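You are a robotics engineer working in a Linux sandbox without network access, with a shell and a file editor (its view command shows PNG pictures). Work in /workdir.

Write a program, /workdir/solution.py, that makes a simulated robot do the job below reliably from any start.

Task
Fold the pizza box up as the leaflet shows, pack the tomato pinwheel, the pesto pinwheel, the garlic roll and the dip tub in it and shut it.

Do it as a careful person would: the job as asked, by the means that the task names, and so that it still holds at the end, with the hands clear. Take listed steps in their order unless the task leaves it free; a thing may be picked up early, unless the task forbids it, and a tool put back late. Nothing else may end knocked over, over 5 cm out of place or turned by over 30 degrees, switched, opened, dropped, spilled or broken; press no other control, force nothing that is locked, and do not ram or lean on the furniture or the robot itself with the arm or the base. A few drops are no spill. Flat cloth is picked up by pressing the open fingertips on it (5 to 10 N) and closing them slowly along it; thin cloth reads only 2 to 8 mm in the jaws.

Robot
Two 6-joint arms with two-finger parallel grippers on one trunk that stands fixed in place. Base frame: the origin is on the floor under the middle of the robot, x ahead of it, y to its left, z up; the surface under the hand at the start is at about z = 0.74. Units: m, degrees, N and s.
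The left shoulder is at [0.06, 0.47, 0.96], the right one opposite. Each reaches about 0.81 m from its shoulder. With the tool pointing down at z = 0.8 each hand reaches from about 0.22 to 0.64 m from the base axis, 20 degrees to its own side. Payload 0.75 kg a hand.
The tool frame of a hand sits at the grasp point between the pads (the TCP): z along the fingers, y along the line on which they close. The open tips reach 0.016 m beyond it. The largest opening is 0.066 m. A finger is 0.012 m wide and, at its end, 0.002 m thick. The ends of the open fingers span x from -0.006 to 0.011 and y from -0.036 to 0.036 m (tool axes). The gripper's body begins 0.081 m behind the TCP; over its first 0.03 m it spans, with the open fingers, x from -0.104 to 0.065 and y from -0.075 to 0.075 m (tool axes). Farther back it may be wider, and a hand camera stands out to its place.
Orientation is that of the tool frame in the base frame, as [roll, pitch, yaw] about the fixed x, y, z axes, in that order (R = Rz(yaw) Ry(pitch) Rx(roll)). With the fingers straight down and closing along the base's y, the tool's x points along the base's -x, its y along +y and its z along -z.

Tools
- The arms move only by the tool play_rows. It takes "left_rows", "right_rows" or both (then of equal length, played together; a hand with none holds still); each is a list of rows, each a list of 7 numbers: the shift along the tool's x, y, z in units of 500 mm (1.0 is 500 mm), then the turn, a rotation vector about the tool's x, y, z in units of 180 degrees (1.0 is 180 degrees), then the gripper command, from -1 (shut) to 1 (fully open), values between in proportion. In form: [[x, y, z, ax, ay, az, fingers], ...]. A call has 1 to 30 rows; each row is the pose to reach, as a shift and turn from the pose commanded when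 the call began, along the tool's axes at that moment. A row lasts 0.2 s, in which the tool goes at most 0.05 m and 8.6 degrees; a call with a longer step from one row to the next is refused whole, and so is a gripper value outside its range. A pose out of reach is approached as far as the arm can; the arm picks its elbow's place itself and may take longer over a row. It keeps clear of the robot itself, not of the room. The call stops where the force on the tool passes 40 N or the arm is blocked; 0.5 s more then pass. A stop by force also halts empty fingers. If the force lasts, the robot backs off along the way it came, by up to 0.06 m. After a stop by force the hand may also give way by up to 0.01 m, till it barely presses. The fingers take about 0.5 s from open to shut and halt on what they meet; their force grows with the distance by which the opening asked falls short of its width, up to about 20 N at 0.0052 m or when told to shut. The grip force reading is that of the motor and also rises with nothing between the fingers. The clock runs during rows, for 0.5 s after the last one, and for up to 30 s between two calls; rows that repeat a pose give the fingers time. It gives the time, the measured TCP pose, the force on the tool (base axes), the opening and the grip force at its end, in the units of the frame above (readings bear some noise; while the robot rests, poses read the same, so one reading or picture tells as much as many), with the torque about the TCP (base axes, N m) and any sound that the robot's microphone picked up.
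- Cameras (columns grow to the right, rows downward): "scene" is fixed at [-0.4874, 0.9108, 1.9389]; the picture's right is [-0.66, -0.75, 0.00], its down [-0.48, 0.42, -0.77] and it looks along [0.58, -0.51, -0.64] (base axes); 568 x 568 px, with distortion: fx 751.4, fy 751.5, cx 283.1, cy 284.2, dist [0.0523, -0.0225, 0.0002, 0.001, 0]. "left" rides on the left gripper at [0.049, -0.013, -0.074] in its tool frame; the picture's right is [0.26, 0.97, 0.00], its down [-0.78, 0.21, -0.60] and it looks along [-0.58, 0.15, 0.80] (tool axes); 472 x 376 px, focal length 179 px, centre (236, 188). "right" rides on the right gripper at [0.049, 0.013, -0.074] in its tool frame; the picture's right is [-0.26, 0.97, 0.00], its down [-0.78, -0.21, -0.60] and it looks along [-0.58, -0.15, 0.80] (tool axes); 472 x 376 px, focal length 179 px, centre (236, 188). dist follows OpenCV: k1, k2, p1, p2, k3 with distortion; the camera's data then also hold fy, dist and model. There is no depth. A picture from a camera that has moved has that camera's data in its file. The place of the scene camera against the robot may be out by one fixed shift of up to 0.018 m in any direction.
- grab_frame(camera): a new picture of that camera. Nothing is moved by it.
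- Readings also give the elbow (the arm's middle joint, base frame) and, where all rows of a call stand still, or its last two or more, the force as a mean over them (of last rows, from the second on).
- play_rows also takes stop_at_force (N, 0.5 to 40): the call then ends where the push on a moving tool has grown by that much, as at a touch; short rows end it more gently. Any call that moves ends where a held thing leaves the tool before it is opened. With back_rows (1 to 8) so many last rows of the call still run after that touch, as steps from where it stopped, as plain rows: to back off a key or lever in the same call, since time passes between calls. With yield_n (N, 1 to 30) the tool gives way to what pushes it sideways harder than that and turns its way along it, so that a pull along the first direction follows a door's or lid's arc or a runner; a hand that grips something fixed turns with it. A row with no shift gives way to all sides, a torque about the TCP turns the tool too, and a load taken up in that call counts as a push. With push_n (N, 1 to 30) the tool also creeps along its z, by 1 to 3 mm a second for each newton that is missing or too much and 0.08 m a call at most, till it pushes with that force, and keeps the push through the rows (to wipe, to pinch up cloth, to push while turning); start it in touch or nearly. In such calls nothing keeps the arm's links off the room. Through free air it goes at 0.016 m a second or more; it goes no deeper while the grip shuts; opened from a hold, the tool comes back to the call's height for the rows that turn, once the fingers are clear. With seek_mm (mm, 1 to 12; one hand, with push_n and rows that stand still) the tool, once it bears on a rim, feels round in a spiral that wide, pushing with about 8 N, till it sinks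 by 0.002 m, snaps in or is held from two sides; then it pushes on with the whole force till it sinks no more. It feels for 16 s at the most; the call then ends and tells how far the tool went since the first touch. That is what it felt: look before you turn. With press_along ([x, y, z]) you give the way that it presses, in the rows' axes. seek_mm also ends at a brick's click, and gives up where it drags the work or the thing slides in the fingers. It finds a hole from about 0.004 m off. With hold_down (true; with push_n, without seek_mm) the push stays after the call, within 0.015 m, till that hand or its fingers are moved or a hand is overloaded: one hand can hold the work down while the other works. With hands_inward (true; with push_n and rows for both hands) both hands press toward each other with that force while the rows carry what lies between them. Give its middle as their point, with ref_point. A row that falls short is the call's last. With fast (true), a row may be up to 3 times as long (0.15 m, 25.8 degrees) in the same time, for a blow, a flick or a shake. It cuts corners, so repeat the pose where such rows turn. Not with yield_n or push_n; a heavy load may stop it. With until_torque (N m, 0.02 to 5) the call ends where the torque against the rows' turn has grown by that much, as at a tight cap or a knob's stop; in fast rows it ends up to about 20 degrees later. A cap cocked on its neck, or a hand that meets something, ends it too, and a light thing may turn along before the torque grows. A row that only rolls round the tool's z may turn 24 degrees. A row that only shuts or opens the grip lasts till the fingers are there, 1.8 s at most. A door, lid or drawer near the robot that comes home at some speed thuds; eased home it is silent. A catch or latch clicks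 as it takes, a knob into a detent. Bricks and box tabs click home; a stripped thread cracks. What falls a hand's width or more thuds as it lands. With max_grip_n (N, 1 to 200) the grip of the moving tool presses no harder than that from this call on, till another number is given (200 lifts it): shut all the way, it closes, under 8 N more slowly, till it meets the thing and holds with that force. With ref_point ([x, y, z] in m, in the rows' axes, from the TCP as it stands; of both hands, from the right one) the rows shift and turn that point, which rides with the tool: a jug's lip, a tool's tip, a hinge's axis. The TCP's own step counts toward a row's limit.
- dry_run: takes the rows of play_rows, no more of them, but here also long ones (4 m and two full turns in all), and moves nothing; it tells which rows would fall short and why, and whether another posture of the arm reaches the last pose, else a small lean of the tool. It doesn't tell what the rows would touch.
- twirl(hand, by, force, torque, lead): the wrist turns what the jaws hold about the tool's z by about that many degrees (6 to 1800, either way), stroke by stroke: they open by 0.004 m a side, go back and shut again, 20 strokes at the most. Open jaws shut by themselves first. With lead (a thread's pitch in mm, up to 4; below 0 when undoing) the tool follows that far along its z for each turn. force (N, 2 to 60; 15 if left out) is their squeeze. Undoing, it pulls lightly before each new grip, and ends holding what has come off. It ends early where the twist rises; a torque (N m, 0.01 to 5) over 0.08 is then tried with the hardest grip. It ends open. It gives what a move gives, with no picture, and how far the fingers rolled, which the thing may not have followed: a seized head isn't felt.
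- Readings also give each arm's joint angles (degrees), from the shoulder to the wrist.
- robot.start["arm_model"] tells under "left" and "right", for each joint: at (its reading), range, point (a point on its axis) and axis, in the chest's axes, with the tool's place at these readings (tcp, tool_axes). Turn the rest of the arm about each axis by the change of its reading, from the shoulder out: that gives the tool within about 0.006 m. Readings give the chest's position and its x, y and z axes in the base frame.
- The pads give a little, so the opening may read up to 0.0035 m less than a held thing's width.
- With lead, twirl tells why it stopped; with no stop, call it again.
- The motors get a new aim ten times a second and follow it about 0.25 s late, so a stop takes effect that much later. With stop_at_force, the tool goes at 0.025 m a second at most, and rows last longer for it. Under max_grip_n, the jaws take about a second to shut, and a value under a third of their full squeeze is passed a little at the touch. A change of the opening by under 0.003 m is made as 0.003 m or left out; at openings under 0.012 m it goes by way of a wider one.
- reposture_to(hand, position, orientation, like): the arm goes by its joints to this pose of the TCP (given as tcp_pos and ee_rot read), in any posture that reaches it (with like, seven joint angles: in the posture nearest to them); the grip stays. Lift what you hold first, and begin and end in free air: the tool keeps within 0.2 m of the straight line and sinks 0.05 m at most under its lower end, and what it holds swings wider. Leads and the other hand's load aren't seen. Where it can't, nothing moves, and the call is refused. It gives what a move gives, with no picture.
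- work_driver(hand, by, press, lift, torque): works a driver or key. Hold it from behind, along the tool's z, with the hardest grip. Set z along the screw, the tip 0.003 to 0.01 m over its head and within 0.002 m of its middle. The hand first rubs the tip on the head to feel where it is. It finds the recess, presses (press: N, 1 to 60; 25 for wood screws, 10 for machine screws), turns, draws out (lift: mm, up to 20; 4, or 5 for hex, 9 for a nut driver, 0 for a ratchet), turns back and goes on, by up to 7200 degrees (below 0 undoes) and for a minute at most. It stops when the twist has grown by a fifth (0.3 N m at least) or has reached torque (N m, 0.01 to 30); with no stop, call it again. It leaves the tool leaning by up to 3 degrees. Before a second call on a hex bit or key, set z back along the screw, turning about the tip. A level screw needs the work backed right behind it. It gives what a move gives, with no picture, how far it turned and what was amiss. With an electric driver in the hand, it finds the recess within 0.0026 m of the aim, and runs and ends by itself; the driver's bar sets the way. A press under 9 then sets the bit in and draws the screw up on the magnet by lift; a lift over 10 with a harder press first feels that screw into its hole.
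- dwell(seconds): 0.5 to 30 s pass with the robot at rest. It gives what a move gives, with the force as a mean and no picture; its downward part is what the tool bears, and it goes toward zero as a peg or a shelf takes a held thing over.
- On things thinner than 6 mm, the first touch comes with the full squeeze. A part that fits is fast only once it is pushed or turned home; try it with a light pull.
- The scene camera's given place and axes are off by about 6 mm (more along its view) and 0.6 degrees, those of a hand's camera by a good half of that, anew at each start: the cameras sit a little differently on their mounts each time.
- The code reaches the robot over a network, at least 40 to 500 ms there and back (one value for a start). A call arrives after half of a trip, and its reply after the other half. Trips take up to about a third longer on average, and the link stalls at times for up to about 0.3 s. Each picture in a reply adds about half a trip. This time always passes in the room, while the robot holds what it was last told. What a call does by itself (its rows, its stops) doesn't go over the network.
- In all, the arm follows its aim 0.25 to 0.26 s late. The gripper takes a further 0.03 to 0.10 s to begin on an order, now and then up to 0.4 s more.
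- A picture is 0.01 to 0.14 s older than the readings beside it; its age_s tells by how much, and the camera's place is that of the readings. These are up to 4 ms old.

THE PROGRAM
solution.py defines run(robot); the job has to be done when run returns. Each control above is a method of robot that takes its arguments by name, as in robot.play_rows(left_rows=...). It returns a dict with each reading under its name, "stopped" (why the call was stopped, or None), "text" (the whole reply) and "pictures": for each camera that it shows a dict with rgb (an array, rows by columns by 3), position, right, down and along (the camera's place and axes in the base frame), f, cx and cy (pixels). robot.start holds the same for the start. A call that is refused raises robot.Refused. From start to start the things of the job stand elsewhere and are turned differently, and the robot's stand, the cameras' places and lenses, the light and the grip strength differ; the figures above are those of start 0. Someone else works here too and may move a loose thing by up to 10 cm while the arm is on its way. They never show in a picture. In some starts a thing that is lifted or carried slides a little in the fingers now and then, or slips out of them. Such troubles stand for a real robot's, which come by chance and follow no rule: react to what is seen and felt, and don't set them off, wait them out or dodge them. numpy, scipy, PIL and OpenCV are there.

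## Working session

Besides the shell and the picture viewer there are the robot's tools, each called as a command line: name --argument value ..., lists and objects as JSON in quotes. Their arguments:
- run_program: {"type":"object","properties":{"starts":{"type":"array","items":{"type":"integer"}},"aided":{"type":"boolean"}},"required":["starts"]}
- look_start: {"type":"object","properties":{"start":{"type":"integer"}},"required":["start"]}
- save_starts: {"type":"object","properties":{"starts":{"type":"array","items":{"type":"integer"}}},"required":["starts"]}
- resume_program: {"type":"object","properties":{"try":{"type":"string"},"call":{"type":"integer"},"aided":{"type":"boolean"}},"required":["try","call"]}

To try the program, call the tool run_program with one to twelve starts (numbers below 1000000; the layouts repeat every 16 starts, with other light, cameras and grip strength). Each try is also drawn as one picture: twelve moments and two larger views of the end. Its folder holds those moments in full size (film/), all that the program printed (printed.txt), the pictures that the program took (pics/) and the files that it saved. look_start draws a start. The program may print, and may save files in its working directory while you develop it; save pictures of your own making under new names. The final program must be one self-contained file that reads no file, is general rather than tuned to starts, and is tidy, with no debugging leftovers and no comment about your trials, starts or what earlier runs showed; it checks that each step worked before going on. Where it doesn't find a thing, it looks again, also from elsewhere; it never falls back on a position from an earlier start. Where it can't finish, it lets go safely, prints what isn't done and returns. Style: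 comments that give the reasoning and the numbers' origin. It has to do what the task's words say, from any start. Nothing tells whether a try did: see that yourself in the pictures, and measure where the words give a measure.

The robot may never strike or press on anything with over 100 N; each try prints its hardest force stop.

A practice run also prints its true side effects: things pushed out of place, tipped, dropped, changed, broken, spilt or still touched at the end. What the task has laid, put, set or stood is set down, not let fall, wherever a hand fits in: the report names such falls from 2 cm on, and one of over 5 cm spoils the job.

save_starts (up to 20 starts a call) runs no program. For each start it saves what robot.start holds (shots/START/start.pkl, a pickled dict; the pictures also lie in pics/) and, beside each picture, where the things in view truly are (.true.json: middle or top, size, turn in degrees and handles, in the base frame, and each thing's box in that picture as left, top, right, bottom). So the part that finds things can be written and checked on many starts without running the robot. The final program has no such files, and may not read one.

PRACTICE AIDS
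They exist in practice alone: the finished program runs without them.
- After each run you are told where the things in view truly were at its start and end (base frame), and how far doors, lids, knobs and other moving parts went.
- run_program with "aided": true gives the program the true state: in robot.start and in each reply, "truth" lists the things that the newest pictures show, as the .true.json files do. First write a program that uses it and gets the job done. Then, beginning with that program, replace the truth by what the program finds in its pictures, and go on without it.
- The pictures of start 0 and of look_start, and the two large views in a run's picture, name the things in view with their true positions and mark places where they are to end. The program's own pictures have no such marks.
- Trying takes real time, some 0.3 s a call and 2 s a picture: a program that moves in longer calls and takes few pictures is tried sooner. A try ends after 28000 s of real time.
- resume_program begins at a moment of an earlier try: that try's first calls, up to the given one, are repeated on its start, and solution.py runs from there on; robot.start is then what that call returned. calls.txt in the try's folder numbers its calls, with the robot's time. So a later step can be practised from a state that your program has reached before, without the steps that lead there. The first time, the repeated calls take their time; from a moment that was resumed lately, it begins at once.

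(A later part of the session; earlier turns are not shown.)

```bash
cd /workdir && cat src/c_est.py src/c_food.py
```

```text
# ---------------------------------------------------------------- seeing


class Camera:
    """A picture with the place it was taken from."""

    def __init__(self, name, pic, q=None):
        self.name, self.q = name, q
        self.given = (np.array(pic["position"]) * 1000, np.array([pic["right"], pic["down"], pic["along"]]).T)
        self.p, self.R = self.given
        self.f = vec(pic["f"], pic.get("fy", pic["f"]))
        self.centre = vec(pic["cx"], pic["cy"]) - 0.5
        self.dist = np.array(pic["dist"]) if "dist" in pic else None
        im = cv2.GaussianBlur(np.asarray(pic["rgb"], np.float32), (0, 0), 0.7)
        self.light, self.brown = im.mean(2), im[..., 0] - im[..., 2]
        # Log ratios of the colours don't change in a shadow. The grey table gives the colour cast.
        red, green, blue = np.log(im + 4).transpose(2, 0, 1)
        grey = (abs(red - blue) < 0.2) & (self.light > 60)
        self.warm, self.red = (c - (np.median(c[grey]) if grey.any() else 0) for c in (red - blue, red - green))
        # 1 for card (warm 0.53, red 0.2), -1 for grey, 0 for wood (red 0.37) and for the black robot.
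        self.card = np.where(self.warm > 0.27, (self.red < 0.3) & (self.light > 25), -1.0 * (self.light > 62))
        self.card = self.card.astype(np.float32)

    def hide(self, spheres):
        """Leave out what lies behind an arm, whose shiny parts would pass for table."""
        depth = (spheres[:, :3] - self.p) @ self.R[:, 2]
        behind = np.zeros(self.card.shape, np.uint8)
        for u, r, d in zip(self.project(spheres[:, :3]), spheres[:, 3], depth):
            if d > 1.5 * r:
                cv2.circle(behind, np.clip(u, -9999, 9999).astype(int).tolist(), int(1.25 * r * self.f[0] / d), 1, -1)
        self.card[(behind > 0) & (self.card < 0)] = 0

    def project(self, P):
        Q = (P - self.p) @ self.R
        x = Q[..., :2] / np.maximum(Q[..., 2:], 1.0)
        if self.dist is not None:
            k1, k2, p1, p2, k3 = self.dist
            r2, a, b = np.minimum((x * x).sum(-1, keepdims=True), 1), x[..., :1], x[..., 1:]
            x = x * (1 + r2 * (k1 + r2 * (k2 + r2 * k3))) + np.concatenate(
                [2 * p1 * a * b + p2 * (r2 + 2 * a * a), p1 * (r2 + 2 * b * b) + 2 * p2 * a * b], -1)
        return x * self.f + self.centre

    def sample(self, image, u, outside=np.nan):
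        return map_coordinates(image, [u[..., 1], u[..., 0]], order=1, cval=outside)


# Layout of the estimate: for each arm 6 joint offsets, 2 flexes under weight and the camera's seat
# (shift, turn); the scene camera's seat; the box's x, y, table height and yaw; one angle a crease.
ARM_AT = {"left": 0, "right": 14}
SCENE_AT, BOX_AT, CREASE_AT = 28, 34, 38
STATE = CREASE_AT + len(NAMES)
# From this angle on a crease can stand against the table like a cut edge.
SHARP_CREASE = 50
# Three straight edges of each open fingertip, in tool axes: a point, the next one, and one inside the finger.
FINGER_EDGES = np.array([[(a + d * k) * side, (a + d * (k + 0.02)) * side, vec(2.5, 36, 4) * side]
                         for a, d in ((vec(-2.5, 33, 16), vec(9.8, 0, 0)), (vec(7.3, 35.1, 16), vec(4.2, 8.4, -20)),
                                      (vec(-2.5, 33, 16), vec(-6, 1.6, -20)))
                         for k in (0.15, 0.3, 0.5, 0.7, 0.85) for side in (vec(1, 1, 1), vec(1, -1, 1))])


class Estimate:
    """All that is only known from pictures, as one Gaussian, updated picture by picture."""

    def __init__(self):
        self.forget()

    def forget(self):
        arm = [0.8, 0.5, 0.5, 2.2, 1.3, 3.0, 0.05, 0.1, 3, 3, 3, 0.4, 0.4, 0.4]
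        spread = vec(*arm, *arm, 12, 12, 12, 0.7, 0.7, 0.7, 20, 20, 0.5, 4, *[0.02] * len(NAMES))
        self.x, self.C = np.zeros(STATE), np.diag(spread ** 2)
        self.x[BOX_AT:BOX_AT + 3] = 470, 0, TABLE

    def joint_error(self, hand, q, x=None):
        x = (self.x if x is None else x)[ARM_AT[hand]:]
        return x[:6] + vec(0, x[6], x[7], 0, 0, 0) * weight_torque(hand, q)

    def box(self, x=None):
        x = self.x if x is None else x
        return Rz(x[BOX_AT + 3]), x[BOX_AT:BOX_AT + 3].copy()

    def angles(self, x=None):
        return dict(zip(NAMES, (self.x if x is None else x)[CREASE_AT:STATE]))

    def panels(self, x=None):
        return fold(self.angles(x), *self.box(x))

    def reset(self, i, value, spread):
        self.x[i] = value
        self.C[i, :] = self.C[:, i] = 0
        self.C[i, i] = spread ** 2

    def expect(self, name, angle, spread):
        self.reset(CREASE_AT + NAMES.index(name), angle, spread)

    def shaken(self, shift, yaw):
        for i, s in ((0, shift), (1, shift), (3, yaw)):
            self.C[BOX_AT + i, BOX_AT + i] += s * s

    def moved(self, x, y, yaw, spread):
        self.x[BOX_AT:BOX_AT + 2], self.x[BOX_AT + 3] = (x, y), yaw
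        self.shaken(spread, spread / 2 + 1)

    def seat(self, cam, x):
        """Put the camera where x says (x[STATE:] is this picture's own small error).

        Returns the screws (index, turn axis, point, shift) by which the entries of x move it."""
        p, R = cam.given
        eye, none = np.eye(3), np.zeros(3)
        if cam.name == "scene":
            i, pivot, frame, screws = SCENE_AT, p, eye, []
        else:
            a = ARM_AT[cam.name]
            p0, R0 = forward(cam.name, cam.q)[:2]
            pivot, frame, axes, at = forward(cam.name, cam.q + self.joint_error(cam.name, cam.q, x))
            p, R, i = pivot + frame @ R0.T @ (p - p0), frame @ R0.T @ R, a + 8
            load = weight_torque(cam.name, cam.q)
            screws = [(a + j, axes[j], at[j], none) for j in range(6)]
            screws += [(a + 5 + j, axes[j] * load[j], at[j], none) for j in (1, 2)]
        for first, axes in ((i, frame), (STATE, eye)):
            p, R = p + axes @ x[first:first + 3], turn(axes @ x[first + 3:first + 6]) @ R
            screws += [(first + j, none, p, axes[:, j]) for j in range(3)]
            screws += [(first + 3 + j, axes[:, j], p, none) for j in range(3)]
        cam.p, cam.R = p, R
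        return screws

    def place(self, cam):
        self.seat(cam, np.r_[self.x, np.zeros(6)])
        return cam

    def rims(self, cam, x):
        """The rim samples on the faces that look toward the camera: places and outward normals."""
        panels = self.panels(x)
        P, N = np.zeros((len(EDGE_PANEL), 3)), np.zeros((len(EDGE_PANEL), 3))
        facing = np.zeros(len(EDGE_PANEL))
        for k, name in enumerate(NAMES):
            R, t = panels[name]
            m = EDGE_PANEL == k
            mid = EDGE_PLACE[m] @ R[:, :2].T + R[:, 2] * CARD / 2 + t
            facing[m] = (cam.p - mid) @ R[:, 2] / np.linalg.norm(cam.p - mid, axis=1)
            P[m] = mid + np.outer(np.sign(facing[m]), R[:, 2] * CARD / 2)
            N[m] = EDGE_NORMAL[m] @ R[:, :2].T
        return panels, P, N, facing

    @staticmethod
    def crossings(cam, panels, P):
        """For the sight line to each point: is card in front of it, is card behind it?"""
        ray = P - cam.p
        depth = np.linalg.norm(ray, axis=1)
        before, behind = np.zeros(len(P), bool), np.zeros(len(P), bool)
        for name, (R, t) in panels.items():
            o, d = (cam.p - t) @ R, ray @ R
            s = (CARD / 2 - o[2]) / np.where(abs(d[:, 2]) < 1e-6, 1e-6, d[:, 2])
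            hit = (s > 0) & inside(PANELS[name][3], o[:2] + s[:, None] * d[:, :2])
            before |= hit & (s * depth < depth - 2)
            behind |= hit & (s * depth >= depth - 2)
        return before, behind

    def fit_fingers(self, cam):
        """The open fingertips in a hand's own picture tell how its camera is shifted on its mount."""
        p, R = forward(cam.name, cam.q)[:2]
        cam.p, cam.R = cam.given
        shift, light = np.zeros(3), np.log(cam.light + 10)
        for step, count in ((1, 11), (0.25, 4)):
            shifts = shift + step * np.array(list(product(range(-count, count + 1), repeat=3)))
            u, ahead, within = np.moveaxis(cam.project((FINGER_EDGES - shifts[:, None, None]) @ R.T + p), 2, 0)
            n = (ahead - u)[..., ::-1] * [1, -1]
            n *= np.sign(((u - within) * n).sum(-1, keepdims=True)) / np.linalg.norm(n, axis=-1, keepdims=True)
            contrast = (cam.sample(light, u + n, 0) - cam.sample(light, u - n, 0)).mean(1)
            shift = shifts[contrast.argmax()]
        if contrast.max() > 0.3:
            for k in range(3):
                self.reset(ARM_AT[cam.name] + 8 + k, shift[k], 0.6)

    def search(self, cams, span, turns, gain=0.06):
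        """Try the box at every 4 mm within `span` and at these yaws; move it if it covers card far better there.

        Returns whether it moved, and the share of its area that is now seen on card, summed over the cameras."""
        panels, cell, storey = fold(self.angles()), 4.0, 12.0
        P = np.concatenate([FACES[name] @ R.T + t for name, (R, t) in panels.items()])
        level = np.round((P[:, 2] - 2) / storey).clip(0).astype(int)
        m, n = int(span / cell), int(np.hypot(*P[:, :2].T).max() / cell) + 2
        ticks, (_, c) = np.arange(-m - n, m + n + 1) * cell, self.box()
        maps = np.zeros((level.max() + 1, len(ticks), len(ticks)), np.float32)
        for k, cam in product(set(level), cams):
            grid = np.stack(np.meshgrid(ticks, ticks, 2 + k * storey, indexing="ij"), -1)[:, :, 0] + c
            maps[k] += cam.sample(cam.card, cam.project(grid), 0) * ((grid - cam.p) @ cam.R[:, 2] > 25)
        windows = sliding_window_view(maps, (2 * m + 1, 2 * m + 1), (1, 2))
        yaws = self.x[BOX_AT + 3] + np.r_[0, turns]
        scores = np.array([windows[(level, *(np.round((P @ Rz(yaw).T)[:, :2] / cell).astype(int) + n).T)].mean(0)
                           for yaw in yaws])
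        k, i, j = np.unravel_index(scores.argmax(), scores.shape)
        moved = scores.max() > scores[0, m - 1:m + 2, m - 1:m + 2].max() + gain
        if moved:
            for index, value, spread in ((0, c[0] + (i - m) * cell, 8), (1, c[1] + (j - m) * cell, 8), (3, wrap(yaws[k]), 3)):
                self.reset(BOX_AT + index, value, spread)
        return moved, scores.max()

    def apparent(self, cam):
        """Where this camera alone would put the box."""
        trial = deepcopy(self)
        trial.search([cam], 120, (), gain=0)
        return trial.box()[1]

    def aim_scene(self, cam, apparent):
        """Turn the scene camera so that what it saw at `apparent` lies where the hands found the box."""
        by = np.degrees(np.cross(unit(apparent - cam.p), unit(self.box()[1] - cam.p)))
        for k in range(3):
            self.reset(SCENE_AT + 3 + k, by[k], 0.4)

    def choose(self, cams, options):
        """Of some sets of crease angles, the one whose outline covers most card and least table.

        The first is the expected one, and stands unless another is better by 500 square mm."""
        scores = np.zeros(len(options))
        scores[0] = 500
        for k, option in enumerate(options):
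            panels = fold({**self.angles(), **option}, *self.box())
            outlines = [RIMS[name] @ R.T + t for name, (R, t) in panels.items()]
            for cam in cams:
                covered = np.zeros(cam.card.shape, np.uint8)
                for P in outlines:
                    cv2.fillPoly(covered, [np.clip(cam.project(P) * 4, -40000, 40000).astype(np.int32)], 1, shift=2)
                at = next(iter(option))
                R, t = self.panels()[at]
                pixel = norm(R @ RIMS[at].mean(0) + t - cam.p) / cam.f[0]
                scores[k] += cam.card[covered > 0].sum() * pixel ** 2
        return options[scores.argmax()]

    def update(self, cam, rounds=7):
        """Pull the estimate onto the card's edges in a picture. Returns (matched, expected) samples."""
        own = [0.2] * 3 + [0.01] * 3 if cam.name == "scene" else [0.7] * 3 + [0.15] * 3
        prior = np.r_[self.x, np.zeros(6)]
        C = np.zeros((STATE + 6, STATE + 6))
        C[:STATE, :STATE], C[STATE:, STATE:] = self.C, np.diag(vec(*own) ** 2)
        info, x, wide = np.linalg.inv(C), prior.copy(), C
        level = np.percentile(cam.brown, 92)
        # A crease shows as an edge once it is well folded. It belongs to the later of its two panels.
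        cut = (EDGE_BEYOND < 0) | (self.x[CREASE_AT + np.maximum(EDGE_PANEL, EDGE_BEYOND)] > SHARP_CREASE)
        robot = cv2.dilate((cv2.blur(cam.light, (7, 7)) < 48).astype(np.float32), np.ones((5, 5)))
        for k in range(rounds):
            screws = self.seat(cam, x)
            panels, P, N, facing = self.rims(cam, x)
            u = cam.project(P)
            ok = cut & ((P - cam.p) @ cam.R[:, 2] > 25) & (abs(facing) > 0.12)
            ok &= cam.sample(robot, u, 1) == 0
            i = np.flatnonzero(ok)
            before, behind = self.crossings(cam, panels, P[i] + N[i] * 1.5)
            i = i[~before & ~behind]
            P, N, u = P[i], N[i], u[i]
            if len(i) < 8:
                return 0, len(i)
            D = np.stack([cam.project(P + e * 0.1) - u for e in np.eye(3)], -1) * 10
            tangent = np.cross(np.array([panels[n][0][:, 2] for n in NAMES])[EDGE_PANEL[i]], N)
            n = np.einsum("nij,nj->ni", D, tangent)[:, ::-1] * [1, -1]
            n /= np.linalg.norm(n, axis=1)[:, None] + 1e-9
            n *= np.sign(np.einsum("ni,nij,nj->n", n, D, N))[:, None]
            g = np.einsum("ni,nij->nj", n, D)
            J = np.zeros((len(i), STATE + 6))
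            swing = lambda axis, at: (g * np.cross(np.radians(axis), P - at)).sum(1)
            for j, axis, at, shift in screws:
                J[:, j] = -swing(axis, at) - g @ shift
            J[:, BOX_AT:BOX_AT + 3] = g
            J[:, BOX_AT + 3] = swing(UP, x[BOX_AT:BOX_AT + 3])
            for j, name in enumerate(NAMES):
                R, t = panels[name]
                J[:, CREASE_AT + j] = swing(R @ PANELS[name][2], R @ PANELS[name][1] + t) * MOVED_BY[EDGE_PANEL[i], j]
            # Search as far as the doubt that is left; it is narrowed from round to round.
            reach = np.clip(2.5 * np.sqrt(((J @ wide) * J).sum(1)), 2.5, 30)
            s = np.arange(-np.ceil(reach.max()) - 1.5, np.ceil(reach.max()) + 1.6, 0.5)
            line = u[:, None] + s[:, None] * n[:, None]
            profile = cam.sample(cam.brown, line)
            fall, s = np.nan_to_num(profile[:, :-4] - profile[:, 4:]), s[2:-2]
            fall[cam.sample(robot, line[:, 2:-2], 1) > 0] = 0
            best = np.argmax(fall * np.exp(-0.4 * (s / reach[:, None]) ** 2) * (abs(s) <= reach[:, None]), 1)
            best, row = np.clip(best, 1, len(s) - 2), np.arange(len(i))
            a, b, c = fall[row, best - 1], fall[row, best], fall[row, best + 1]
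            miss = s[best] + 0.5 * np.clip((a - c) / (2 * np.minimum(a - 2 * b + c, -1e-6)), -1, 1)
            found = (b > 0.2 * level) & (a > 0) & (c > 0)
            step, scale = np.zeros(STATE + 6), np.maximum(0.6, reach / 5)
            for _ in range(5):
                # Neighbouring samples share their errors, so four of them count as one.
                w = found / (1 + ((miss - J @ step) / scale) ** 2) ** 1.5 / scale ** 2 / 4
                H = info + J.T @ (J * w[:, None])
                step = np.linalg.solve(H, J.T @ (w * miss) + info @ (prior - x))
            x = x + step
            post = np.linalg.inv(H)
            wide = post + C * 0.3 ** (k + 1)
        good = found & (abs(miss - J @ step) < 1.2)
        self.seat(cam, x)
        self.x, self.C = x[:STATE], (post + post.T)[:STATE, :STATE] / 2
        return int(good.sum()), len(i)


# ---------------------------------------------------------------- the food

# name: (height of the rings that show it, width in the jaws, its place in the box, the hand's azimuth there).
# The places are 62 mm apart, which leaves room for the wings beside them. The jaws open along a diagonal,
# where there is most room; at the back it is the one that passes between the ears.
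FOOD = {"tomato pinwheel": (23, 52, (31, -32), -45), "pesto pinwheel": (23, 52, (-31, -32), 45),
        "garlic roll": (15, 42, (31, 30), -45), "dip tub": (29, 46, (-31, 30), -45)}
FOOD_RADIUS = 27.0


def spot_food(cam, name, around, span, taken=()):
    """The likeliest place of a food within `span` of a point on the surface that it stands on, or None.

    The picture is laid onto the level of the food's rings, a point a mm. A filter for circular symmetry
    answers to spiral, lid and outline alike, and not to the board's grain; colour tells which food it is."""
    ticks = np.arange(-span - 32, span + 33.0)
    grid = np.stack(np.meshgrid(ticks, ticks, FOOD[name][0], indexing="ij"), -1)[:, :, 0] + around
    u = cam.project(grid)
    light, red, warm = (cam.sample(c, u, 0) for c in (cam.light, cam.red, cam.warm))
    seen = ((warm > 0.3) | (light > 62)) & ((grid - cam.p) @ cam.R[:, 2] > 25)
    x, y = np.mgrid[-32:33, -32:33]

    def mean(image, inner, outer, kernel=1):
        ring = (np.hypot(x, y) >= inner) & (np.hypot(x, y) <= outer)
        return fftconvolve(image, ring * kernel / ring.sum(), "valid").real

    def rings(image, faint, inner, outer):
        gx, gy = np.gradient(image)
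        direction = (gx + 1j * gy) ** 2 / (gx * gx + gy * gy + faint ** 2)
        return mean(direction * binary_erosion(seen, iterations=2), inner, outer, np.exp(-2j * np.arctan2(y, x)))

    def between(value, low, high):
        return np.clip(np.minimum(value - low, high - value) / 0.06 + 0.5, 0, 1)

    share, shade = mean(seen * 1.0, 0, 18), np.log(light + 10)
    redness, warmth = (mean(c * seen, 0, 18) / np.maximum(share, 0.3) for c in (red, warm))
    spiral = rings(shade, 0.02, 5, 20)
    outline = (rings(shade, 0.02, 24, 27.5) + rings(red, 0.015, 24, 27.5)) / 2
    # Mean redness: roll 0.26, pesto 0.3, tomato 0.45, the tub's label 0.9 (less in a glare) in a white rim.
    if name == "dip tub":
        score = (outline + rings(red, 0.015, 17, 22)) / 2 * between(mean(warm, 22, 24), -1, 0.45) * (redness > 0.1)
    elif name == "garlic roll":
        score = (1.4 * outline - abs(spiral - 0.05)) * between(redness, 0.15, 0.38) * between(warmth, 0.58, 1.1)
    else:
        low, high = (0.37, 0.64) if name == "tomato pinwheel" else (0.15, 0.38)
        score = spiral * between(redness, low, high) * between(mean(warm, 18, 23), 0.5, 2)
    places = grid[32:-32, 32:-32] - UP * FOOD[name][0]
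    for p in taken:
        score[np.linalg.norm((places - p)[..., :2], axis=2) < FOOD_RADIUS] = 0
    best = np.unravel_index((score * (share > 0.7)).argmax(), score.shape)
    return places[best] if score[best] > 0.3 else None
```

```bash
cd /workdir && cat src/d_move.py src/dev.py
```

```text
# ---------------------------------------------------------------- moving

# Where a joint comes to rest against its command (degrees), after rising and after falling:
# a fixed part plus a part per N m of the arm's weight. Measured on slow steps in free air.
TRAIL_RISING = (vec(-0.18, -0.27, -0.49, -0.15, -0.25, -0.1), vec(0, 0.061, 0.11, 0, 0.27, 0))
TRAIL_FALLING = (vec(0.17, 0.62, 0.21, 0.15, 0.19, 0.1), vec(0, 0.242, 0.167, 0, 0.27, 0))
# The middle of the line between the two fingertips, in tool axes.
TIP = vec(2.5, 0, 16)
OPEN = 66.0
# The joints' servo stiffness (N m a degree) and the range that they may be sent to.
STIFFNESS = vec(2.5, 4.6, 4.0, 1.4, 0.65, 0.2)
LOWEST, HIGHEST = vec(-170, -100, 14, -170, 4, -170), vec(170, 69, 170, 170, 120, 170)


OTHER = {"left": "right", "right": "left"}
PARK = {"left": (vec(330, 400, 980), tool(-10, 10)), "right": (vec(330, -400, 980), tool(10, 10))}


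class Arm:
    def __init__(self, hand, reading, estimate):
        self.hand, self.est = hand, estimate
        self.read(reading)
        self.gap = OPEN
        self.halt()

    def halt(self):
        """At the start and after a stop the last command is known only from where the arm has sagged to."""
        self.goal, self.way, self.adrift = self.q.copy(), np.zeros(6), True
        self.sent = forward(self.hand, self.q - self.trail(self.q))[:2]
        self.relax()

    def read(self, r):
        h = self.hand
        p, R = np.array(r[h + "_tcp_pos"]) * 1000, Rotation.from_euler("xyz", r[h + "_ee_rot"], degrees=True)
        self.q = inverse(h, p, R.as_matrix())
        if self.q is None:
            self.q = np.delete(r[h + "_joint angles"], 2) * (vec(-1, 1, 1, -1, 1, -1) if h == "left" else 1)
        self.width = r[h + "_grip_width"] * 1000

    def trail(self, q):
        load = weight_torque(self.hand, q)
        rising, falling = (a + b * load for a, b in (TRAIL_RISING, TRAIL_FALLING))
        return (rising * (1 + self.way) + falling * (1 - self.way)) / 2

    def pose(self, q=None):
        """Where the fingertips truly are, and the tool's true axes."""
        q = self.q if q is None else q
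        p, R = forward(self.hand, q + self.est.joint_error(self.hand, q))[:2]
        return p + R @ TIP, R

    def aim(self):
        return self.pose(self.goal)

    def lag(self):
        return norm(self.aim()[0] - self.pose()[0])

    def reaches(self, p, R):
        q = inverse(self.hand, p - R @ TIP, R)
        return q is not None and (q >= LOWEST).all() and (q <= HIGHEST).all()

    def joints_for(self, p, R):
        q = inverse(self.hand, p - R @ TIP, R)
        if not self.reaches(p, R):
            raise Trouble(f"the {self.hand} arm can't reach {np.round(p)}")
        return q - self.est.joint_error(self.hand, q)

    def relax(self):
        self.push, self.trim = np.zeros(3), np.zeros(6)

    def lever(self, q):
        """Joint torques (N m) for each newton at the fingertips."""
        p, R, axes, at = forward(self.hand, q)
        return np.cross(axes, p + R @ TIP - at) / 1000

    def command(self, q):
        """The pose to send so that the joints come to rest at q, given the way each one turns."""
        self.way = np.clip(self.way + (q - self.goal) / 0.06, -1, 1)
        self.goal = q
        return forward(self.hand, q - self.trail(q) + self.trim + self.lever(q) @ self.push / STIFFNESS)[:2]


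class Rig:
    """The robot with both arms steered by true fingertip poses."""

    def __init__(self, robot):
        self.robot, self.reply, self.est, self.clicks = robot, robot.start, Estimate(), 0
        self.arm = {h: Arm(h, robot.start, self.est) for h in HANDS}
        self.blocks = {"table": ((265, -900, 0), (2000, 900, 740)), "stand": ((-900, -900, 0), (180, 900, 838)),
                       "leaflet": ((640, -240, 0), (900, 240, 1050)), "board": ((290, 185, 0), (700, 420, BOARD)),
                       "food": ((295, 200, 0), (695, 410, 783))}

    def took(self, reply):
        self.reply = reply
        self.clicks += str(reply.get("heard")).count("click")
        for arm in self.arm.values():
            arm.read(reply)

    def anchor(self, hand):
        """Rows are relative to the last command, so where that is in doubt it is set by an absolute move."""
        p, R = self.arm[hand].sent
        self.took(self.robot.reposture_to(hand=hand, position=(p / 1000).tolist(), like=self.reply[hand + "_joint angles"],
                                          orientation=Rotation.from_matrix(R).as_euler("xyz", degrees=True).tolist()))
        if self.reply["stopped"]:
            self.give_up(self.reply["stopped"])
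        self.arm[hand].adrift = False

    def give_up(self, why):
        """A stop of either arm drops the commands of both."""
        for arm in self.arm.values():
            arm.halt()
        raise Trouble(why)

    def play(self, tracks, **options):
        """tracks: for each hand a list of (joints, gap), one a row."""
        count = max(len(t) for t in tracks.values())
        poses = {h: [self.arm[h].sent + (self.arm[h].gap,)] for h in tracks}
        for k in range(count):
            new = {}
            for h, track in tracks.items():
                q, gap, *push = track[min(k, len(track) - 1)]
                self.arm[h].push = push[0] if push else self.arm[h].push
                new[h] = self.arm[h].command(q) + (gap,)
            # The limits of a row are 50 mm and 8.6 degrees.
            parts = int(np.ceil(max(1, *(max(norm(new[h][0] - poses[h][-1][0]) / 48,
                                             norm(turn_vec(poses[h][-1][1].T @ new[h][1])) / 8.3) for h in tracks))))
            for h, (p, R, gap) in new.items():
                p0, R0, _ = poses[h][-1]
                w = turn_vec(R0.T @ R)
                poses[h] += [(p0 + (p - p0) * j / parts, R0 @ turn(w * j / parts), gap) for j in range(1, parts + 1)]
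        first, total = 1, len(poses[h])
        for h in tracks:
            if self.arm[h].adrift:
                self.anchor(h)
        while first < total:
            rows = {}
            for h in tracks:
                arm, part = self.arm[h], poses[h][first:first + 30]
                p0, R0 = arm.sent
                rows[h + "_rows"] = [np.r_[R0.T @ (p - p0) / 500, turn_vec(R0.T @ R) / 180,
                                           np.clip(2 * gap / OPEN - 1, -1, 1)].tolist() for p, R, gap in part]
                arm.sent, arm.gap = part[-1][:2], part[-1][2]
            self.took(self.robot.play_rows(**rows, **options))
            stopped = self.reply["stopped"] or next((k for k in self.reply if "out of reach" in k), None)
            brush = re.search(r"row (\d+) \((\w+) hand\): the held thing left", stopped or "")
            if brush and poses[brush[2]][first + int(brush[1]) - 1][2] > 0:
                # Card between open fingers passes for a held thing. Nothing is lost, so take up the commands again.
                first += int(brush[1])
                for h, arm in self.arm.items():
                    arm.sent = poses[h][first - 1][:2] if h in tracks else arm.sent
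                    self.anchor(h)
            elif stopped:
                self.give_up(stopped)
            else:
                first += 30

    def track(self, hand, points, step):
        """Rows along straight lines through (tip, axes[, gap[, push]]) points, `step` mm a row."""
        arm = self.arm[hand]
        (p0, R0), gap0, push0, rows = arm.aim(), arm.gap, arm.push, []
        for point in points:
            p, R, gap, push = tuple(point) + (gap0, push0)[len(point) - 2:]
            w = turn_vec(R0.T @ R)
            n = int(np.ceil(max(norm(p - p0) / step, norm(w) / min(7.0, step * 0.6), abs(gap - gap0) / (2 * step),
                                norm(push - push0) / 6, 1e-3)))
            for k in np.arange(1, n + 1) / n:
                rows.append((arm.joints_for(p0 + (p - p0) * k, R0 @ turn(w * k)), gap0 + (gap - gap0) * k,
                             push0 + (push - push0) * k))
            p0, R0, gap0, push0 = p, R, gap, push
        if step < 8:
            # Take up the joints' friction before the tips have anywhere to go.
            lead = rows[0][0] - arm.goal
            rows.insert(0, (arm.goal + np.clip(lead, -0.12, 0.12), arm.gap))
        return rows

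    def move(self, step=35.0, rest=0, options=None, **paths):
        tracks = {h: self.track(h, path, step) for h, path in paths.items()}
        self.play({h: t + t[-1:] * rest for h, t in tracks.items()}, **options or {})

    def distances(self, spheres):
        """How far some spheres are from the furniture, the food and the box."""
        p, r = spheres[:, :3], spheres[:, 3]
        to_block = lambda p, lo, hi: (np.linalg.norm(p - np.clip(p, lo, hi), axis=1) - r).min()
        far = {name: to_block(p, lo, hi) for name, (lo, hi) in self.blocks.items()}
        far["box"] = min(to_block((p - t) @ R, *PANEL_BLOCK[name]) for name, (R, t) in self.shape.items())
        return far

    def room(self, hand, q, gap):
        mine, other = balls(hand, q + self.est.joint_error(hand, q), gap), self.arm[OTHER[hand]]
        return dict(self.distances(mine), arm=apart(mine, balls(other.hand, other.goal, other.gap)))

    def route(self, hand, q1, gap):
        """Joint rows through free air: straight in the joints if that is clear, else over the top."""
        arm = self.arm[hand]
        self.shape = self.est.panels()
        widest = max(gap, arm.gap)
        free = lambda q: min(self.room(hand, q, widest).values())

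        def raised(q, by):
            p, R = arm.pose(q)
            back = unit((SHOULDER[hand] - p) * [1, 1, 0])
            for share in (0, 0.3, 0.6, 1):
                if arm.reaches(p + by * (UP + share * back), R):
                    return arm.joints_for(p + by * (UP + share * back), R)
            return q

        def rows(*stops):
            out = []
            for a, b in zip(stops, stops[1:]):
                n = int(np.ceil(max(abs(b - a) / vec(3, 3, 3.5, 6, 6, 7)) + 1e-6))
                out += [a + (b - a) * k / n for k in range(1, n + 1)]
            return out

        q0, home = arm.goal, arm.joints_for(*PARK[hand])
        enough = min(15, free(q0) - 1, free(q1) - 1)
        ways = [(), *[(raised(q0, by), raised(q1, by)) for by in (30, 70, 120)]]
        ways += [(ways[2][0], home, ways[2][1]), (ways[3][0], home, ways[3][1])]
        best = None
        for way in ways:
            track = rows(q0, *way, q1)
            least = min(map(free, track))
            if best is None or least > best[0]:
                best = least, track
            if least >= enough:
                break
        if best[0] < min(enough, 0) - 3:
            raise Trouble(f"the {hand} hand has no free way")
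        return best[1]

    def travel(self, hand, p, R, gap, rest=0):
        track = self.route(hand, self.arm[hand].joints_for(p, R), gap)
        self.play({hand: [(q, gap) for q in track + track[-1:] * rest]})

    def settle(self, hand, within=1.5, most=12.0, tries=3):
        """Make up for the give of the joints under load, by at most `most` mm."""
        arm = self.arm[hand]
        for _ in range(tries):
            miss = arm.lag()
            if miss < within or most <= 0:
                break
            arm.trim = arm.trim + (arm.goal - arm.q) * min(0.9, most / miss)
            most -= 0.9 * miss
            self.play({hand: [(arm.goal, arm.gap)] * 2})

    def look(self, name):
        pic = self.robot.grab_frame(camera=name)["pictures"][name]
        cam = self.est.place(Camera(name, pic, self.arm[name].q if name in HANDS else None))
        for hand, arm in self.arm.items():
            if hand != name:
                cam.hide(balls(hand, arm.q + self.est.joint_error(hand, arm.q), arm.gap))
        return cam

    def park(self, hand):
        self.arm[hand].relax()
        self.travel(hand, *PARK[hand], OPEN)

    def withdraw(self):
        """From any state: let go, draw both hands back along their fingers and up, and park them."""
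        for hand, arm in self.arm.items():
            p, R = arm.pose()
            arm.goal, arm.trim = arm.q, np.zeros(6)
            gap = min(OPEN, max(arm.gap, arm.width + 20))
            way = [p - 30 * R[:, 2] + up * UP for up in (0, 35, 70) if p[2] + up < TABLE + 160]
            with suppress(Trouble):
                self.move(step=10, options={"max_grip_n": 200},
                          **{hand: [(p, R, gap, NONE)] + [(to, R) for to in way if arm.reaches(to, R)]})
        for hand in sorted(HANDS, key=lambda h: -self.arm[h].pose()[0][2]):
            self.park(hand)




# ---- dev helpers
import pickle, base64, time, traceback, zlib, inspect, builtins
np.set_printoptions(precision=1, suppress=True, linewidth=220)
_LOG=[]; _TXT=open('log.txt','w'); _ST={'calls':0,'truth':{}, 'ck':{}, 'last':{}}
SHORT={'right side':'near','left side':'far','right front ear':'near front ear','left front ear':'far front ear','right back ear':'near back ear','left back ear':'far back ear','front wall':'front','wall top':'top','inner wall':'inner','back wall':'back','lid':'lid','lid flap':'flap','right lid wing':'near wing','left lid wing':'far wing'}
ABBR={'near front ear':'nfe','far front ear':'ffe','near back ear':'nbe','far back ear':'fbe','near wing':'nw','far wing':'fw'}
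def say(*a):
    builtins.print(f"[{_ST['calls']}]",*[round(float(x),1) if isinstance(x,(float,np.floating)) else x for x in a],file=_TXT,flush=True)
def print(*a):
    builtins.print(f"[{_ST['calls']}]",*a); say('PRINT',*a)
def changes():
    T,L,o=_ST['truth'],_ST['last'],[]
    for n,t in T.items():
        if n in NAMES and 'now' in t:
            if abs(t['now']-L.get(n,0))>2.5: L[n]=t['now']; o.append(f"{ABBR.get(n,n)}={t['now']:.0f}")
        elif n=='pizza box' or n in FOOD:
            p=np.r_[np.array(t['centre'])*1000,wrap(t.get('yaw',0)+180)*(n=='pizza box')]
            if abs(p-L.get(n,0)).max()>3: L[n]=p; o.append(f"{n[:5]}={np.round(p).astype(int).tolist()}".replace(' ',''))
    return ' '.join(o)
class Spy:
    def __init__(s,r):
        s.r=r; s.start=r.start; s.Refused=r.Refused; s.note(r.start)
    def note(s,d):
        for t in d.get('truth',[]) or []:
            n=t['name'].replace('pizza box ',''); t=dict(t); t['call']=_ST['calls']; _ST['truth'][SHORT.get(n,n)]=t
    def __getattr__(s,n):
        def f(**k):
            d=getattr(s.r,n)(**k); _ST['calls']+=1; s.note(d)
            e={a:b for a,b in d.items() if a not in('pictures','text')}; e['fn']=n; e['call']=_ST['calls']
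            e['pictures']={c:{a:b for a,b in p.items() if a!='rgb'} for c,p in d.get('pictures',{}).items()}
            rig=_ST.get('rig')
            if rig: e['x']=rig.est.x.copy(); e['arm']={h:(a.goal.copy(),a.way.copy(),a.sent,a.q.copy(),a.gap) for h,a in rig.arm.items()}
            if n=='grab_frame' and rig: e['C']=rig.est.C.astype(np.float64); e['jpg']=cv2.imencode('.png',d['pictures'][k['camera']]['rgb'])[1]
            _LOG.append(e)
            ex=[l for l in d.get('text','').split('\n') if l and not l.startswith(('left','right','time','chest','taken','stops so far'))]
            fr=[]; f_=inspect.currentframe().f_back
            while f_ and f_.f_code.co_name not in('attempt','run'):
                if f_.f_code.co_name not in('play','move','slide','travel','go','look','<listcomp>','<lambda>'): fr.append(f_.f_code.co_name)
                f_=f_.f_back
            ch=changes(); hands=[h for h in HANDS if h+'_rows' in k]
            if n!='grab_frame' or ch: say('<'.join(fr[:2]),*[f"{h[0]}{len(k[h+'_rows'])} w={d[h+'_grip_width']*1000:.1f} F={norm(d[h+'_force']):.0f}" for h in hands],ch,*(['!!',d.get('stopped'),ex] if d.get('stopped') or ex else []),d.get('heard') or '')
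            return d
        return f
def cmp(rig):
    e=rig.est; T=_ST['truth']; A=e.angles()
    d=e.x[BOX_AT:BOX_AT+4][[0,1,3]]
    if 'pizza box' not in T: return f'est {d} '+' '.join(f'{ABBR.get(n,n)}={a:.0f}' for n,a in A.items() if abs(a)>2)
    b=T['pizza box']; t=np.r_[np.array(b['centre'][:2])*1000,wrap(b['yaw']+180)]
    return f'est {d} err {d-t} '+' '.join(f"{ABBR.get(n,n)}={A[n]:.0f}/{T[n]['now']:.0f}" for n in NAMES if n in T and 'now' in T[n] and abs(A[n]-T[n]['now'])>3)
def checkpoint(rig,name):
    _ST['ck'][name]=(_ST['calls'],pickle.dumps({k:v for k,v in vars(rig).items() if k not in('arm','est','robot','reply','shape')}|{'arm':{h:{k:v for k,v in vars(a).items() if k!='est'} for h,a in rig.arm.items()},'est':vars(rig.est)}))
    T=_ST['truth']
    say('== done',name,'t',rig.reply.get('time'),' '.join(f"{ABBR.get(n,n)}={T[n]['now']:.0f}" for n in NAMES if n in T and abs(T[n].get('now',0))>2))
def restore(rig):
    _ST['calls']=RESUME[0]; S=pickle.loads(zlib.decompress(base64.b64decode(RESUME[1])))
    vars(rig.est).update(S.pop('est'))
    for h,a in S.pop('arm').items(): vars(rig.arm[h]).update({'adrift':False}|a)
    vars(rig).update(S); rig.reply=rig.robot.start
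class Halt(BaseException): pass
_Job=Job
class Job(_Job):
    def __init__(s,robot):
        super().__init__(robot); _ST['rig']=s; _ST['skip']=RESUME is not None
    def withdraw(s):
        if _ST['skip']: _ST['skip']=False; return restore(s)
        super().withdraw()
    def steps(s):
        L=list(super().steps())
        return L[[t for t,_ in L].index(RESUME[2])+1:] if RESUME else L
    def attempt(s,title,step):
        ok=super().attempt(title,step)
        if ok: checkpoint(s,title)
        if STOP and STOP in title: raise Halt
        return ok
    def survey(s,*o):
        t=time.process_time(); r=super().survey(*o); say('   survey',cmp(s),f'{time.process_time()-t:.1f}s'); return r
    def find_blank(s,again):
        super().find_blank(again); say('   found',cmp(s),s.est.x[:34])
    def see_food(s,cam,name,*a):
        p=super().see_food(cam,name,*a); T=_ST['truth'].get(name)
        say('   food',name,p,'err',None if p is None or not T else p[:2]-np.array(T['centre'][:2])*1000); return p
_run=run
def run(robot):
    try: _run(Spy(robot))
    except Halt: pass
    except Exception: say('\n'.join(l for l in traceback.format_exc().split('\n') if not l.strip().startswith(('~','^')))[-1200:]); builtins.print('CRASH')
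    finally: pickle.dump(_LOG,open('log.pkl','wb')); pickle.dump(_ST['ck'],open('ck.pkl','wb'))
```

```bash
cd /workdir && cat src/e_job.py
```

```text
# ---------------------------------------------------------------- handling card

# Each hand leans away from its own shoulder; that adds reach and keeps the two hands apart.
AWAY = {"left": -Y, "right": Y}
# A crease yields at about 0.12 N m, so a flap takes 3 to 4.5 N; this much holds the card against that.
PIN_FORCE = 15
# The pads give, so one 3 mm card reads about 2 mm in the jaws, and none reads 0.
ONE_CARD = (0.8, 6)


def jaws(across, ramp, along, lean):
    """Tool axes that close along `across`, tips ahead by `ramp` that way and by `lean` toward `along`."""
    down = across * sin(ramp) - UP * cos(ramp)
    z, x = down * cos(lean) + along * sin(lean), down * sin(lean) - along * cos(lean)
    return np.array([x, np.cross(z, x), z]).T


def tip_drop(R):
    """How far the lowest corner of a fingertip (10 by 2 mm) hangs under its middle."""
    return 5 * abs(R[2, 0]) + 2 * abs(R[2, 1])


def kept(angle):
    """The angle that a crease springs back to after a bend; a fit to this card's behaviour."""
    return max(0.0, 0.55 * angle - 4)


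class Hook:
    """The flat inner face of one open finger, as a ramp under a flap's edge. All in the box frame."""

    def __init__(self, hand, crease, out, lengths, ramp, along, lean):
        self.hand, self.crease, self.out, self.lengths = hand, vec(*crease, CARD / 2), out, np.atleast_1d(lengths)
        self.R = jaws(-out, ramp, along, lean)
        self.middle = (-out * cos(ramp) + UP * sin(ramp)) * OPEN / 2
        # The inner face itself slopes by 4 degrees.
        self.slope = 86 - ramp

    def at(self, out, up, push=NONE):
        """The tip keeps 2.5 mm off the table: pushed along it tip first, it would dig in."""
        p = self.crease + self.out * out
        p[2] = max(up, tip_drop(self.R) + 2.5)
        return p + self.middle, self.R, OPEN, push

    def bending(self, angles, force):
        """The pose that holds the flap at these angles, one a crease, the tip a little way past its edge."""
        slopes, depth = np.cumsum(angles), min(13, self.lengths.sum() / 4)
        angle, face = slopes[-1], max(slopes[-1], self.slope)
        out = self.lengths @ cos(slopes) + CARD / 2 * sin(angle) - depth * cos(face)
        up = self.lengths @ sin(slopes) + CARD / 2 * (1 - cos(angle)) - depth * sin(face)
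        return self.at(out, up, (UP * cos(angle) - self.out * sin(angle)) * force)

    def path(self, start, end, force=0.0, count=8):
        return [self.bending(a, force * min(1, a / 70)) for a in np.linspace(start, end, count)]


class Bench(Rig):
    """Looks and moves in the box frame. A point of a path is (tips, tool axes[, gap[, push in N]])."""

    held = None

    def angle(self, name):
        return self.est.angles()[name]

    def yaw(self):
        return self.est.x[BOX_AT + 3]

    def survey(self, *options):
        """Find the box anew with all cameras, and choose among sets of crease angles if some are given."""
        cams = [self.look(name) for name in ("scene", *HANDS)]
        before = self.est.box()[1]
        for _ in range(2):
            if options:
                for name, angle in self.est.choose(cams, options).items():
                    self.est.expect(name, angle, 6)
            if not self.est.search(cams, 120, np.arange(-30, 31, 3))[0]:
                break
        for cam in cams:
            self.est.update(cam)
        return norm(self.est.box()[1] - before)

    def recheck(self):
        """A last look from just above, before a hand goes in."""
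        if self.survey() > 20:
            raise Trouble("the box has been moved")

    def measure(self, name, expected):
        self.survey(*({name: a} for a in (expected, *range(0, 101, 10))))
        return self.angle(name)

    def confirm(self, name, expected, least):
        if self.measure(name, expected) < least:
            raise Trouble(f"the {name} stands at {self.angle(name):.0f} degrees only")

    def world(self, point):
        B, c = self.est.box()
        return (c + B @ point[0], B @ point[1]) + tuple(point[2:3]) + tuple(B @ f for f in point[3:])

    def go(self, hand, point):
        self.arm[hand].relax()
        self.travel(hand, *self.world(point)[:3])

    def slide(self, step, rest=0, **paths):
        self.move(step=step, rest=rest, **{h: [self.world(p) for p in path] for h, path in paths.items()})

    def here(self, hand):
        B, c = self.est.box()
        p, R = self.arm[hand].aim()
        return B.T @ (p - c), B.T @ R

    def lift(self, hand, by=60):
        arm = self.arm[hand]
        p, R = arm.aim()
        arm.trim = np.zeros(6)
        self.move(step=12, **{hand: [(p, R, arm.gap, NONE), (p + UP * 10, R), (p + UP * by, R)]})

    def stance(self, hand, paths, avoid=()):
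        """Which of some paths leaves most room for the hand's body and keeps the joints off their limits."""
        arm, other = self.arm[hand], self.arm[OTHER[hand]]
        swept = [balls(other.hand, other.goal, other.gap)]
        swept += [balls(other.hand, other.joints_for(*self.world(p)[:2]), p[2]) for p in avoid]
        swept, costs, self.shape = np.concatenate(swept), {}, self.est.panels()
        for k, path in enumerate(paths):
            points = [self.world(p)[:3] for p in path]
            if not all(arm.reaches(p, R) for p, R, _ in points):
                continue
            joints = np.array([arm.joints_for(p, R) for p, R, _ in points])
            if abs(np.diff(joints, axis=0)).max(initial=0) > 60:
                continue
            margins = []
            for q, (_, _, gap) in zip(joints, points):
                b = balls(hand, q, gap)
                margins.append([apart(b, swept), *self.distances(b[8:]).values(), 3 * (q[4] - 12), 5 * (69 - q[1]),
                                2 * (q[2] - 20), 130 - abs(q[3]), 2 * (168 - abs(q[5]))])
            costs[k] = np.exp(-np.min(margins, 0) / 12).sum()
        if not costs:
            raise Trouble(f"the {hand} hand can't reach the box")
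        return min(costs, key=costs.get)

    def pin(self, hand, spots, avoid):
        """Press the card on the table with shut fingertips, out of the way of the other hand's path."""
        B, c = self.est.box()
        paths = []
        for x, y in spots:
            away = B.T @ (c - SHOULDER[hand]) + [x, y, 0]
            for swerve, lean, roll in product((-60, -30, 0, 30, 60), (15, 27, 39, 50), (-90, -45, 0, 45, 90)):
                R = tool(atan2(away[1], away[0]) + swerve, lean, roll)
                paths.append([(vec(x, y, CARD + tip_drop(R)), R, 0)])
        p, R, _ = paths[self.stance(hand, paths, avoid)][0]
        self.go(hand, (p + UP * 30, R, 0))
        self.slide(6, **{hand: [(p, R), (p, R, 0, -UP * PIN_FORCE)]})

    def crease(self, hook, name, end, force):
        """With a finger under a flap and the card pinned, bend the flap over to `end` and let it come back."""
        hand, other = hook.hand, OTHER[hook.hand]
        pin, bends = self.here(other), [22, 100] + [135] * (end > 150) + [end]
        for a, b in zip(bends, bends[1:]):
            path = hook.path(a, b, force)
            # The pinning arm gives way sideways too, so it leans into the other's push.
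            self.slide(5, **{hand: path, other: [pin + (0, -PIN_FORCE * UP - 0.7 * p[3] * [1, 1, 0]) for p in path]})
            self.settle(hand, most=8, tries=1 + (b == end))
        self.arm[hand].trim = np.zeros(6)
        self.slide(8, **{hand: hook.path(end, kept(end) - 12), other: [pin + (0, -PIN_FORCE * UP)]})
        self.est.expect(name, kept(end), 8)
        self.lift(hand, 50)
        self.lift(other)
        self.est.shaken(5, 2)

    def drag(self, x, y, yaw):
        """Slide the blank with a hand on the base and one on the lid. The fingertips slip too, so look and repeat."""
        for _ in range(7):
            B, c = self.est.box()
            shift, by = B.T @ (vec(x, y, c[2]) - c), wrap(yaw - self.yaw())
            if norm(shift) < 10 and abs(by) < 4:
                return
            by, paths = np.clip(by, -50, 50), {}
            shares = np.linspace(0, 1, 3 + int((norm(shift) + 3.5 * abs(by)) / 6))
            for hand, spots, azimuth, force in (("left", [(-10, 50)], -55, 13), ("right", [(30, -200), (-30, -200)], 35, 9)):
                ways = [[(shift * k + Rz(by * k) @ vec(*spot, 4), B.T @ tool(azimuth, lean), 0) for k in shares]
                        for spot, lean in product(spots, (0, 8, 16, 24, 32))]
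                way = ways[self.stance(hand, [(way[0], way[-1]) for way in ways])]
                self.go(hand, (way[0][0] + 35 * UP, *way[0][1:]))
                # Each arm leans into the friction, or it would trail behind.
                push = force * (0.5 * unit(way[-1][0] - way[0][0]) - UP)
                paths[hand] = [way[0], way[0] + (-UP * force,)] + [point + (push,) for point in way[1:]]
            self.recheck()
            self.slide(6, **{hand: path[:2] for hand, path in paths.items()})
            self.slide(15, **{hand: path[2:] for hand, path in paths.items()})
            self.slide(12, **{hand: [(p, R, 0, NONE), (p + UP * 15, R), (p + UP * 80, R, OPEN)]
                              for hand, (*_, (p, R, _, _)) in paths.items()})
            self.est.moved(*self.world((shift, B))[0][:2], self.yaw() + by, 8)
            self.survey()
        raise Trouble("the blank doesn't follow the hands")

    def wall_pose(self, name, y, angle, lean, hand, up=32):
        s = 1 if name == "far" else -1
        p = vec(s * (81.5 + up * cos(angle)), y, CARD / 2 + up * sin(angle))
        return p, jaws(-s * X, 90 - angle, AWAY[hand], lean)

    def pinch(self, hand, pose, widths):
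        """Come down over an upright wall and shut on it. `pose(rise)` is the grip so far above its place."""
        self.go(hand, pose(42) + (38,))
        self.recheck()
        self.slide(8, rest=3, **{hand: [pose(38) + (38,), pose(0) + (38,), pose(0) + (0,)]})
        if not widths[0] < self.arm[hand].width < widths[1]:
            raise Trouble(f"the {hand} hand has missed the wall")

    def grip_far(self, hand, y, lean):
        if self.held != (hand, y):
            self.pinch(hand, lambda rise: self.wall_pose("far", y, self.angle("far"), lean, hand, 32 + rise), ONE_CARD)
            self.held = hand, y

    def grip_front(self, x=0):
        if self.held != ("front", x):
            self.pinch("left", lambda rise: (vec(x, 83, 33 + rise), jaws(Y, 0, X, 25)), (5, 14))
            self.held = "front", x

    def let_go(self, hand):
        p, R = self.here(hand)
        self.slide(8, **{hand: [(p, R, 0, NONE), (p, R, 26), (p + UP * 50, R)]})
        self.est.shaken(3, 2)
        self.held = None

    def carry(self, hand, x, y, yaw):
        """Slide the gripped box over the table to where both arms reach well for the next fold."""
        point = self.here(hand)
        self.est.moved(x, y, yaw, 4)
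        self.arm[hand].push = NONE
        self.slide(7, **{hand: [point]})

    def pitch(self, hand, about, by, push=NONE):
        """Turn the gripped box about the line y = about on the table; the front rises for by > 0."""
        (p, R), pivot = self.here(hand), vec(0, about, 0)
        self.slide(4, **{hand: [(pivot + Rx(by) @ (p - pivot), Rx(by) @ R, 0, push)]})

    def upright(self, hand, to, force):
        """Turn the gripped far side about its crease and bear down on it."""
        p, R = self.here(hand)
        Q, pivot = Ry(atan2(-R[2, 2], -R[0, 2]) - to), vec(81.5, 0, CARD / 2)
        self.slide(4, **{hand: [(pivot + Q @ (p - pivot), Q @ R, 0, -UP * force)]})
        self.est.expect("far", to, 3)

    def get_under(self, hook, depth=14):
        """The flap is in the air: straddle its edge from above, then slide one finger beneath it."""
        n = hook.lengths.sum()
        self.slide(8, **{hook.hand: [hook.at(n + 14, 30), hook.at(n + 8, 0), hook.at(n - depth, 0)]})
```

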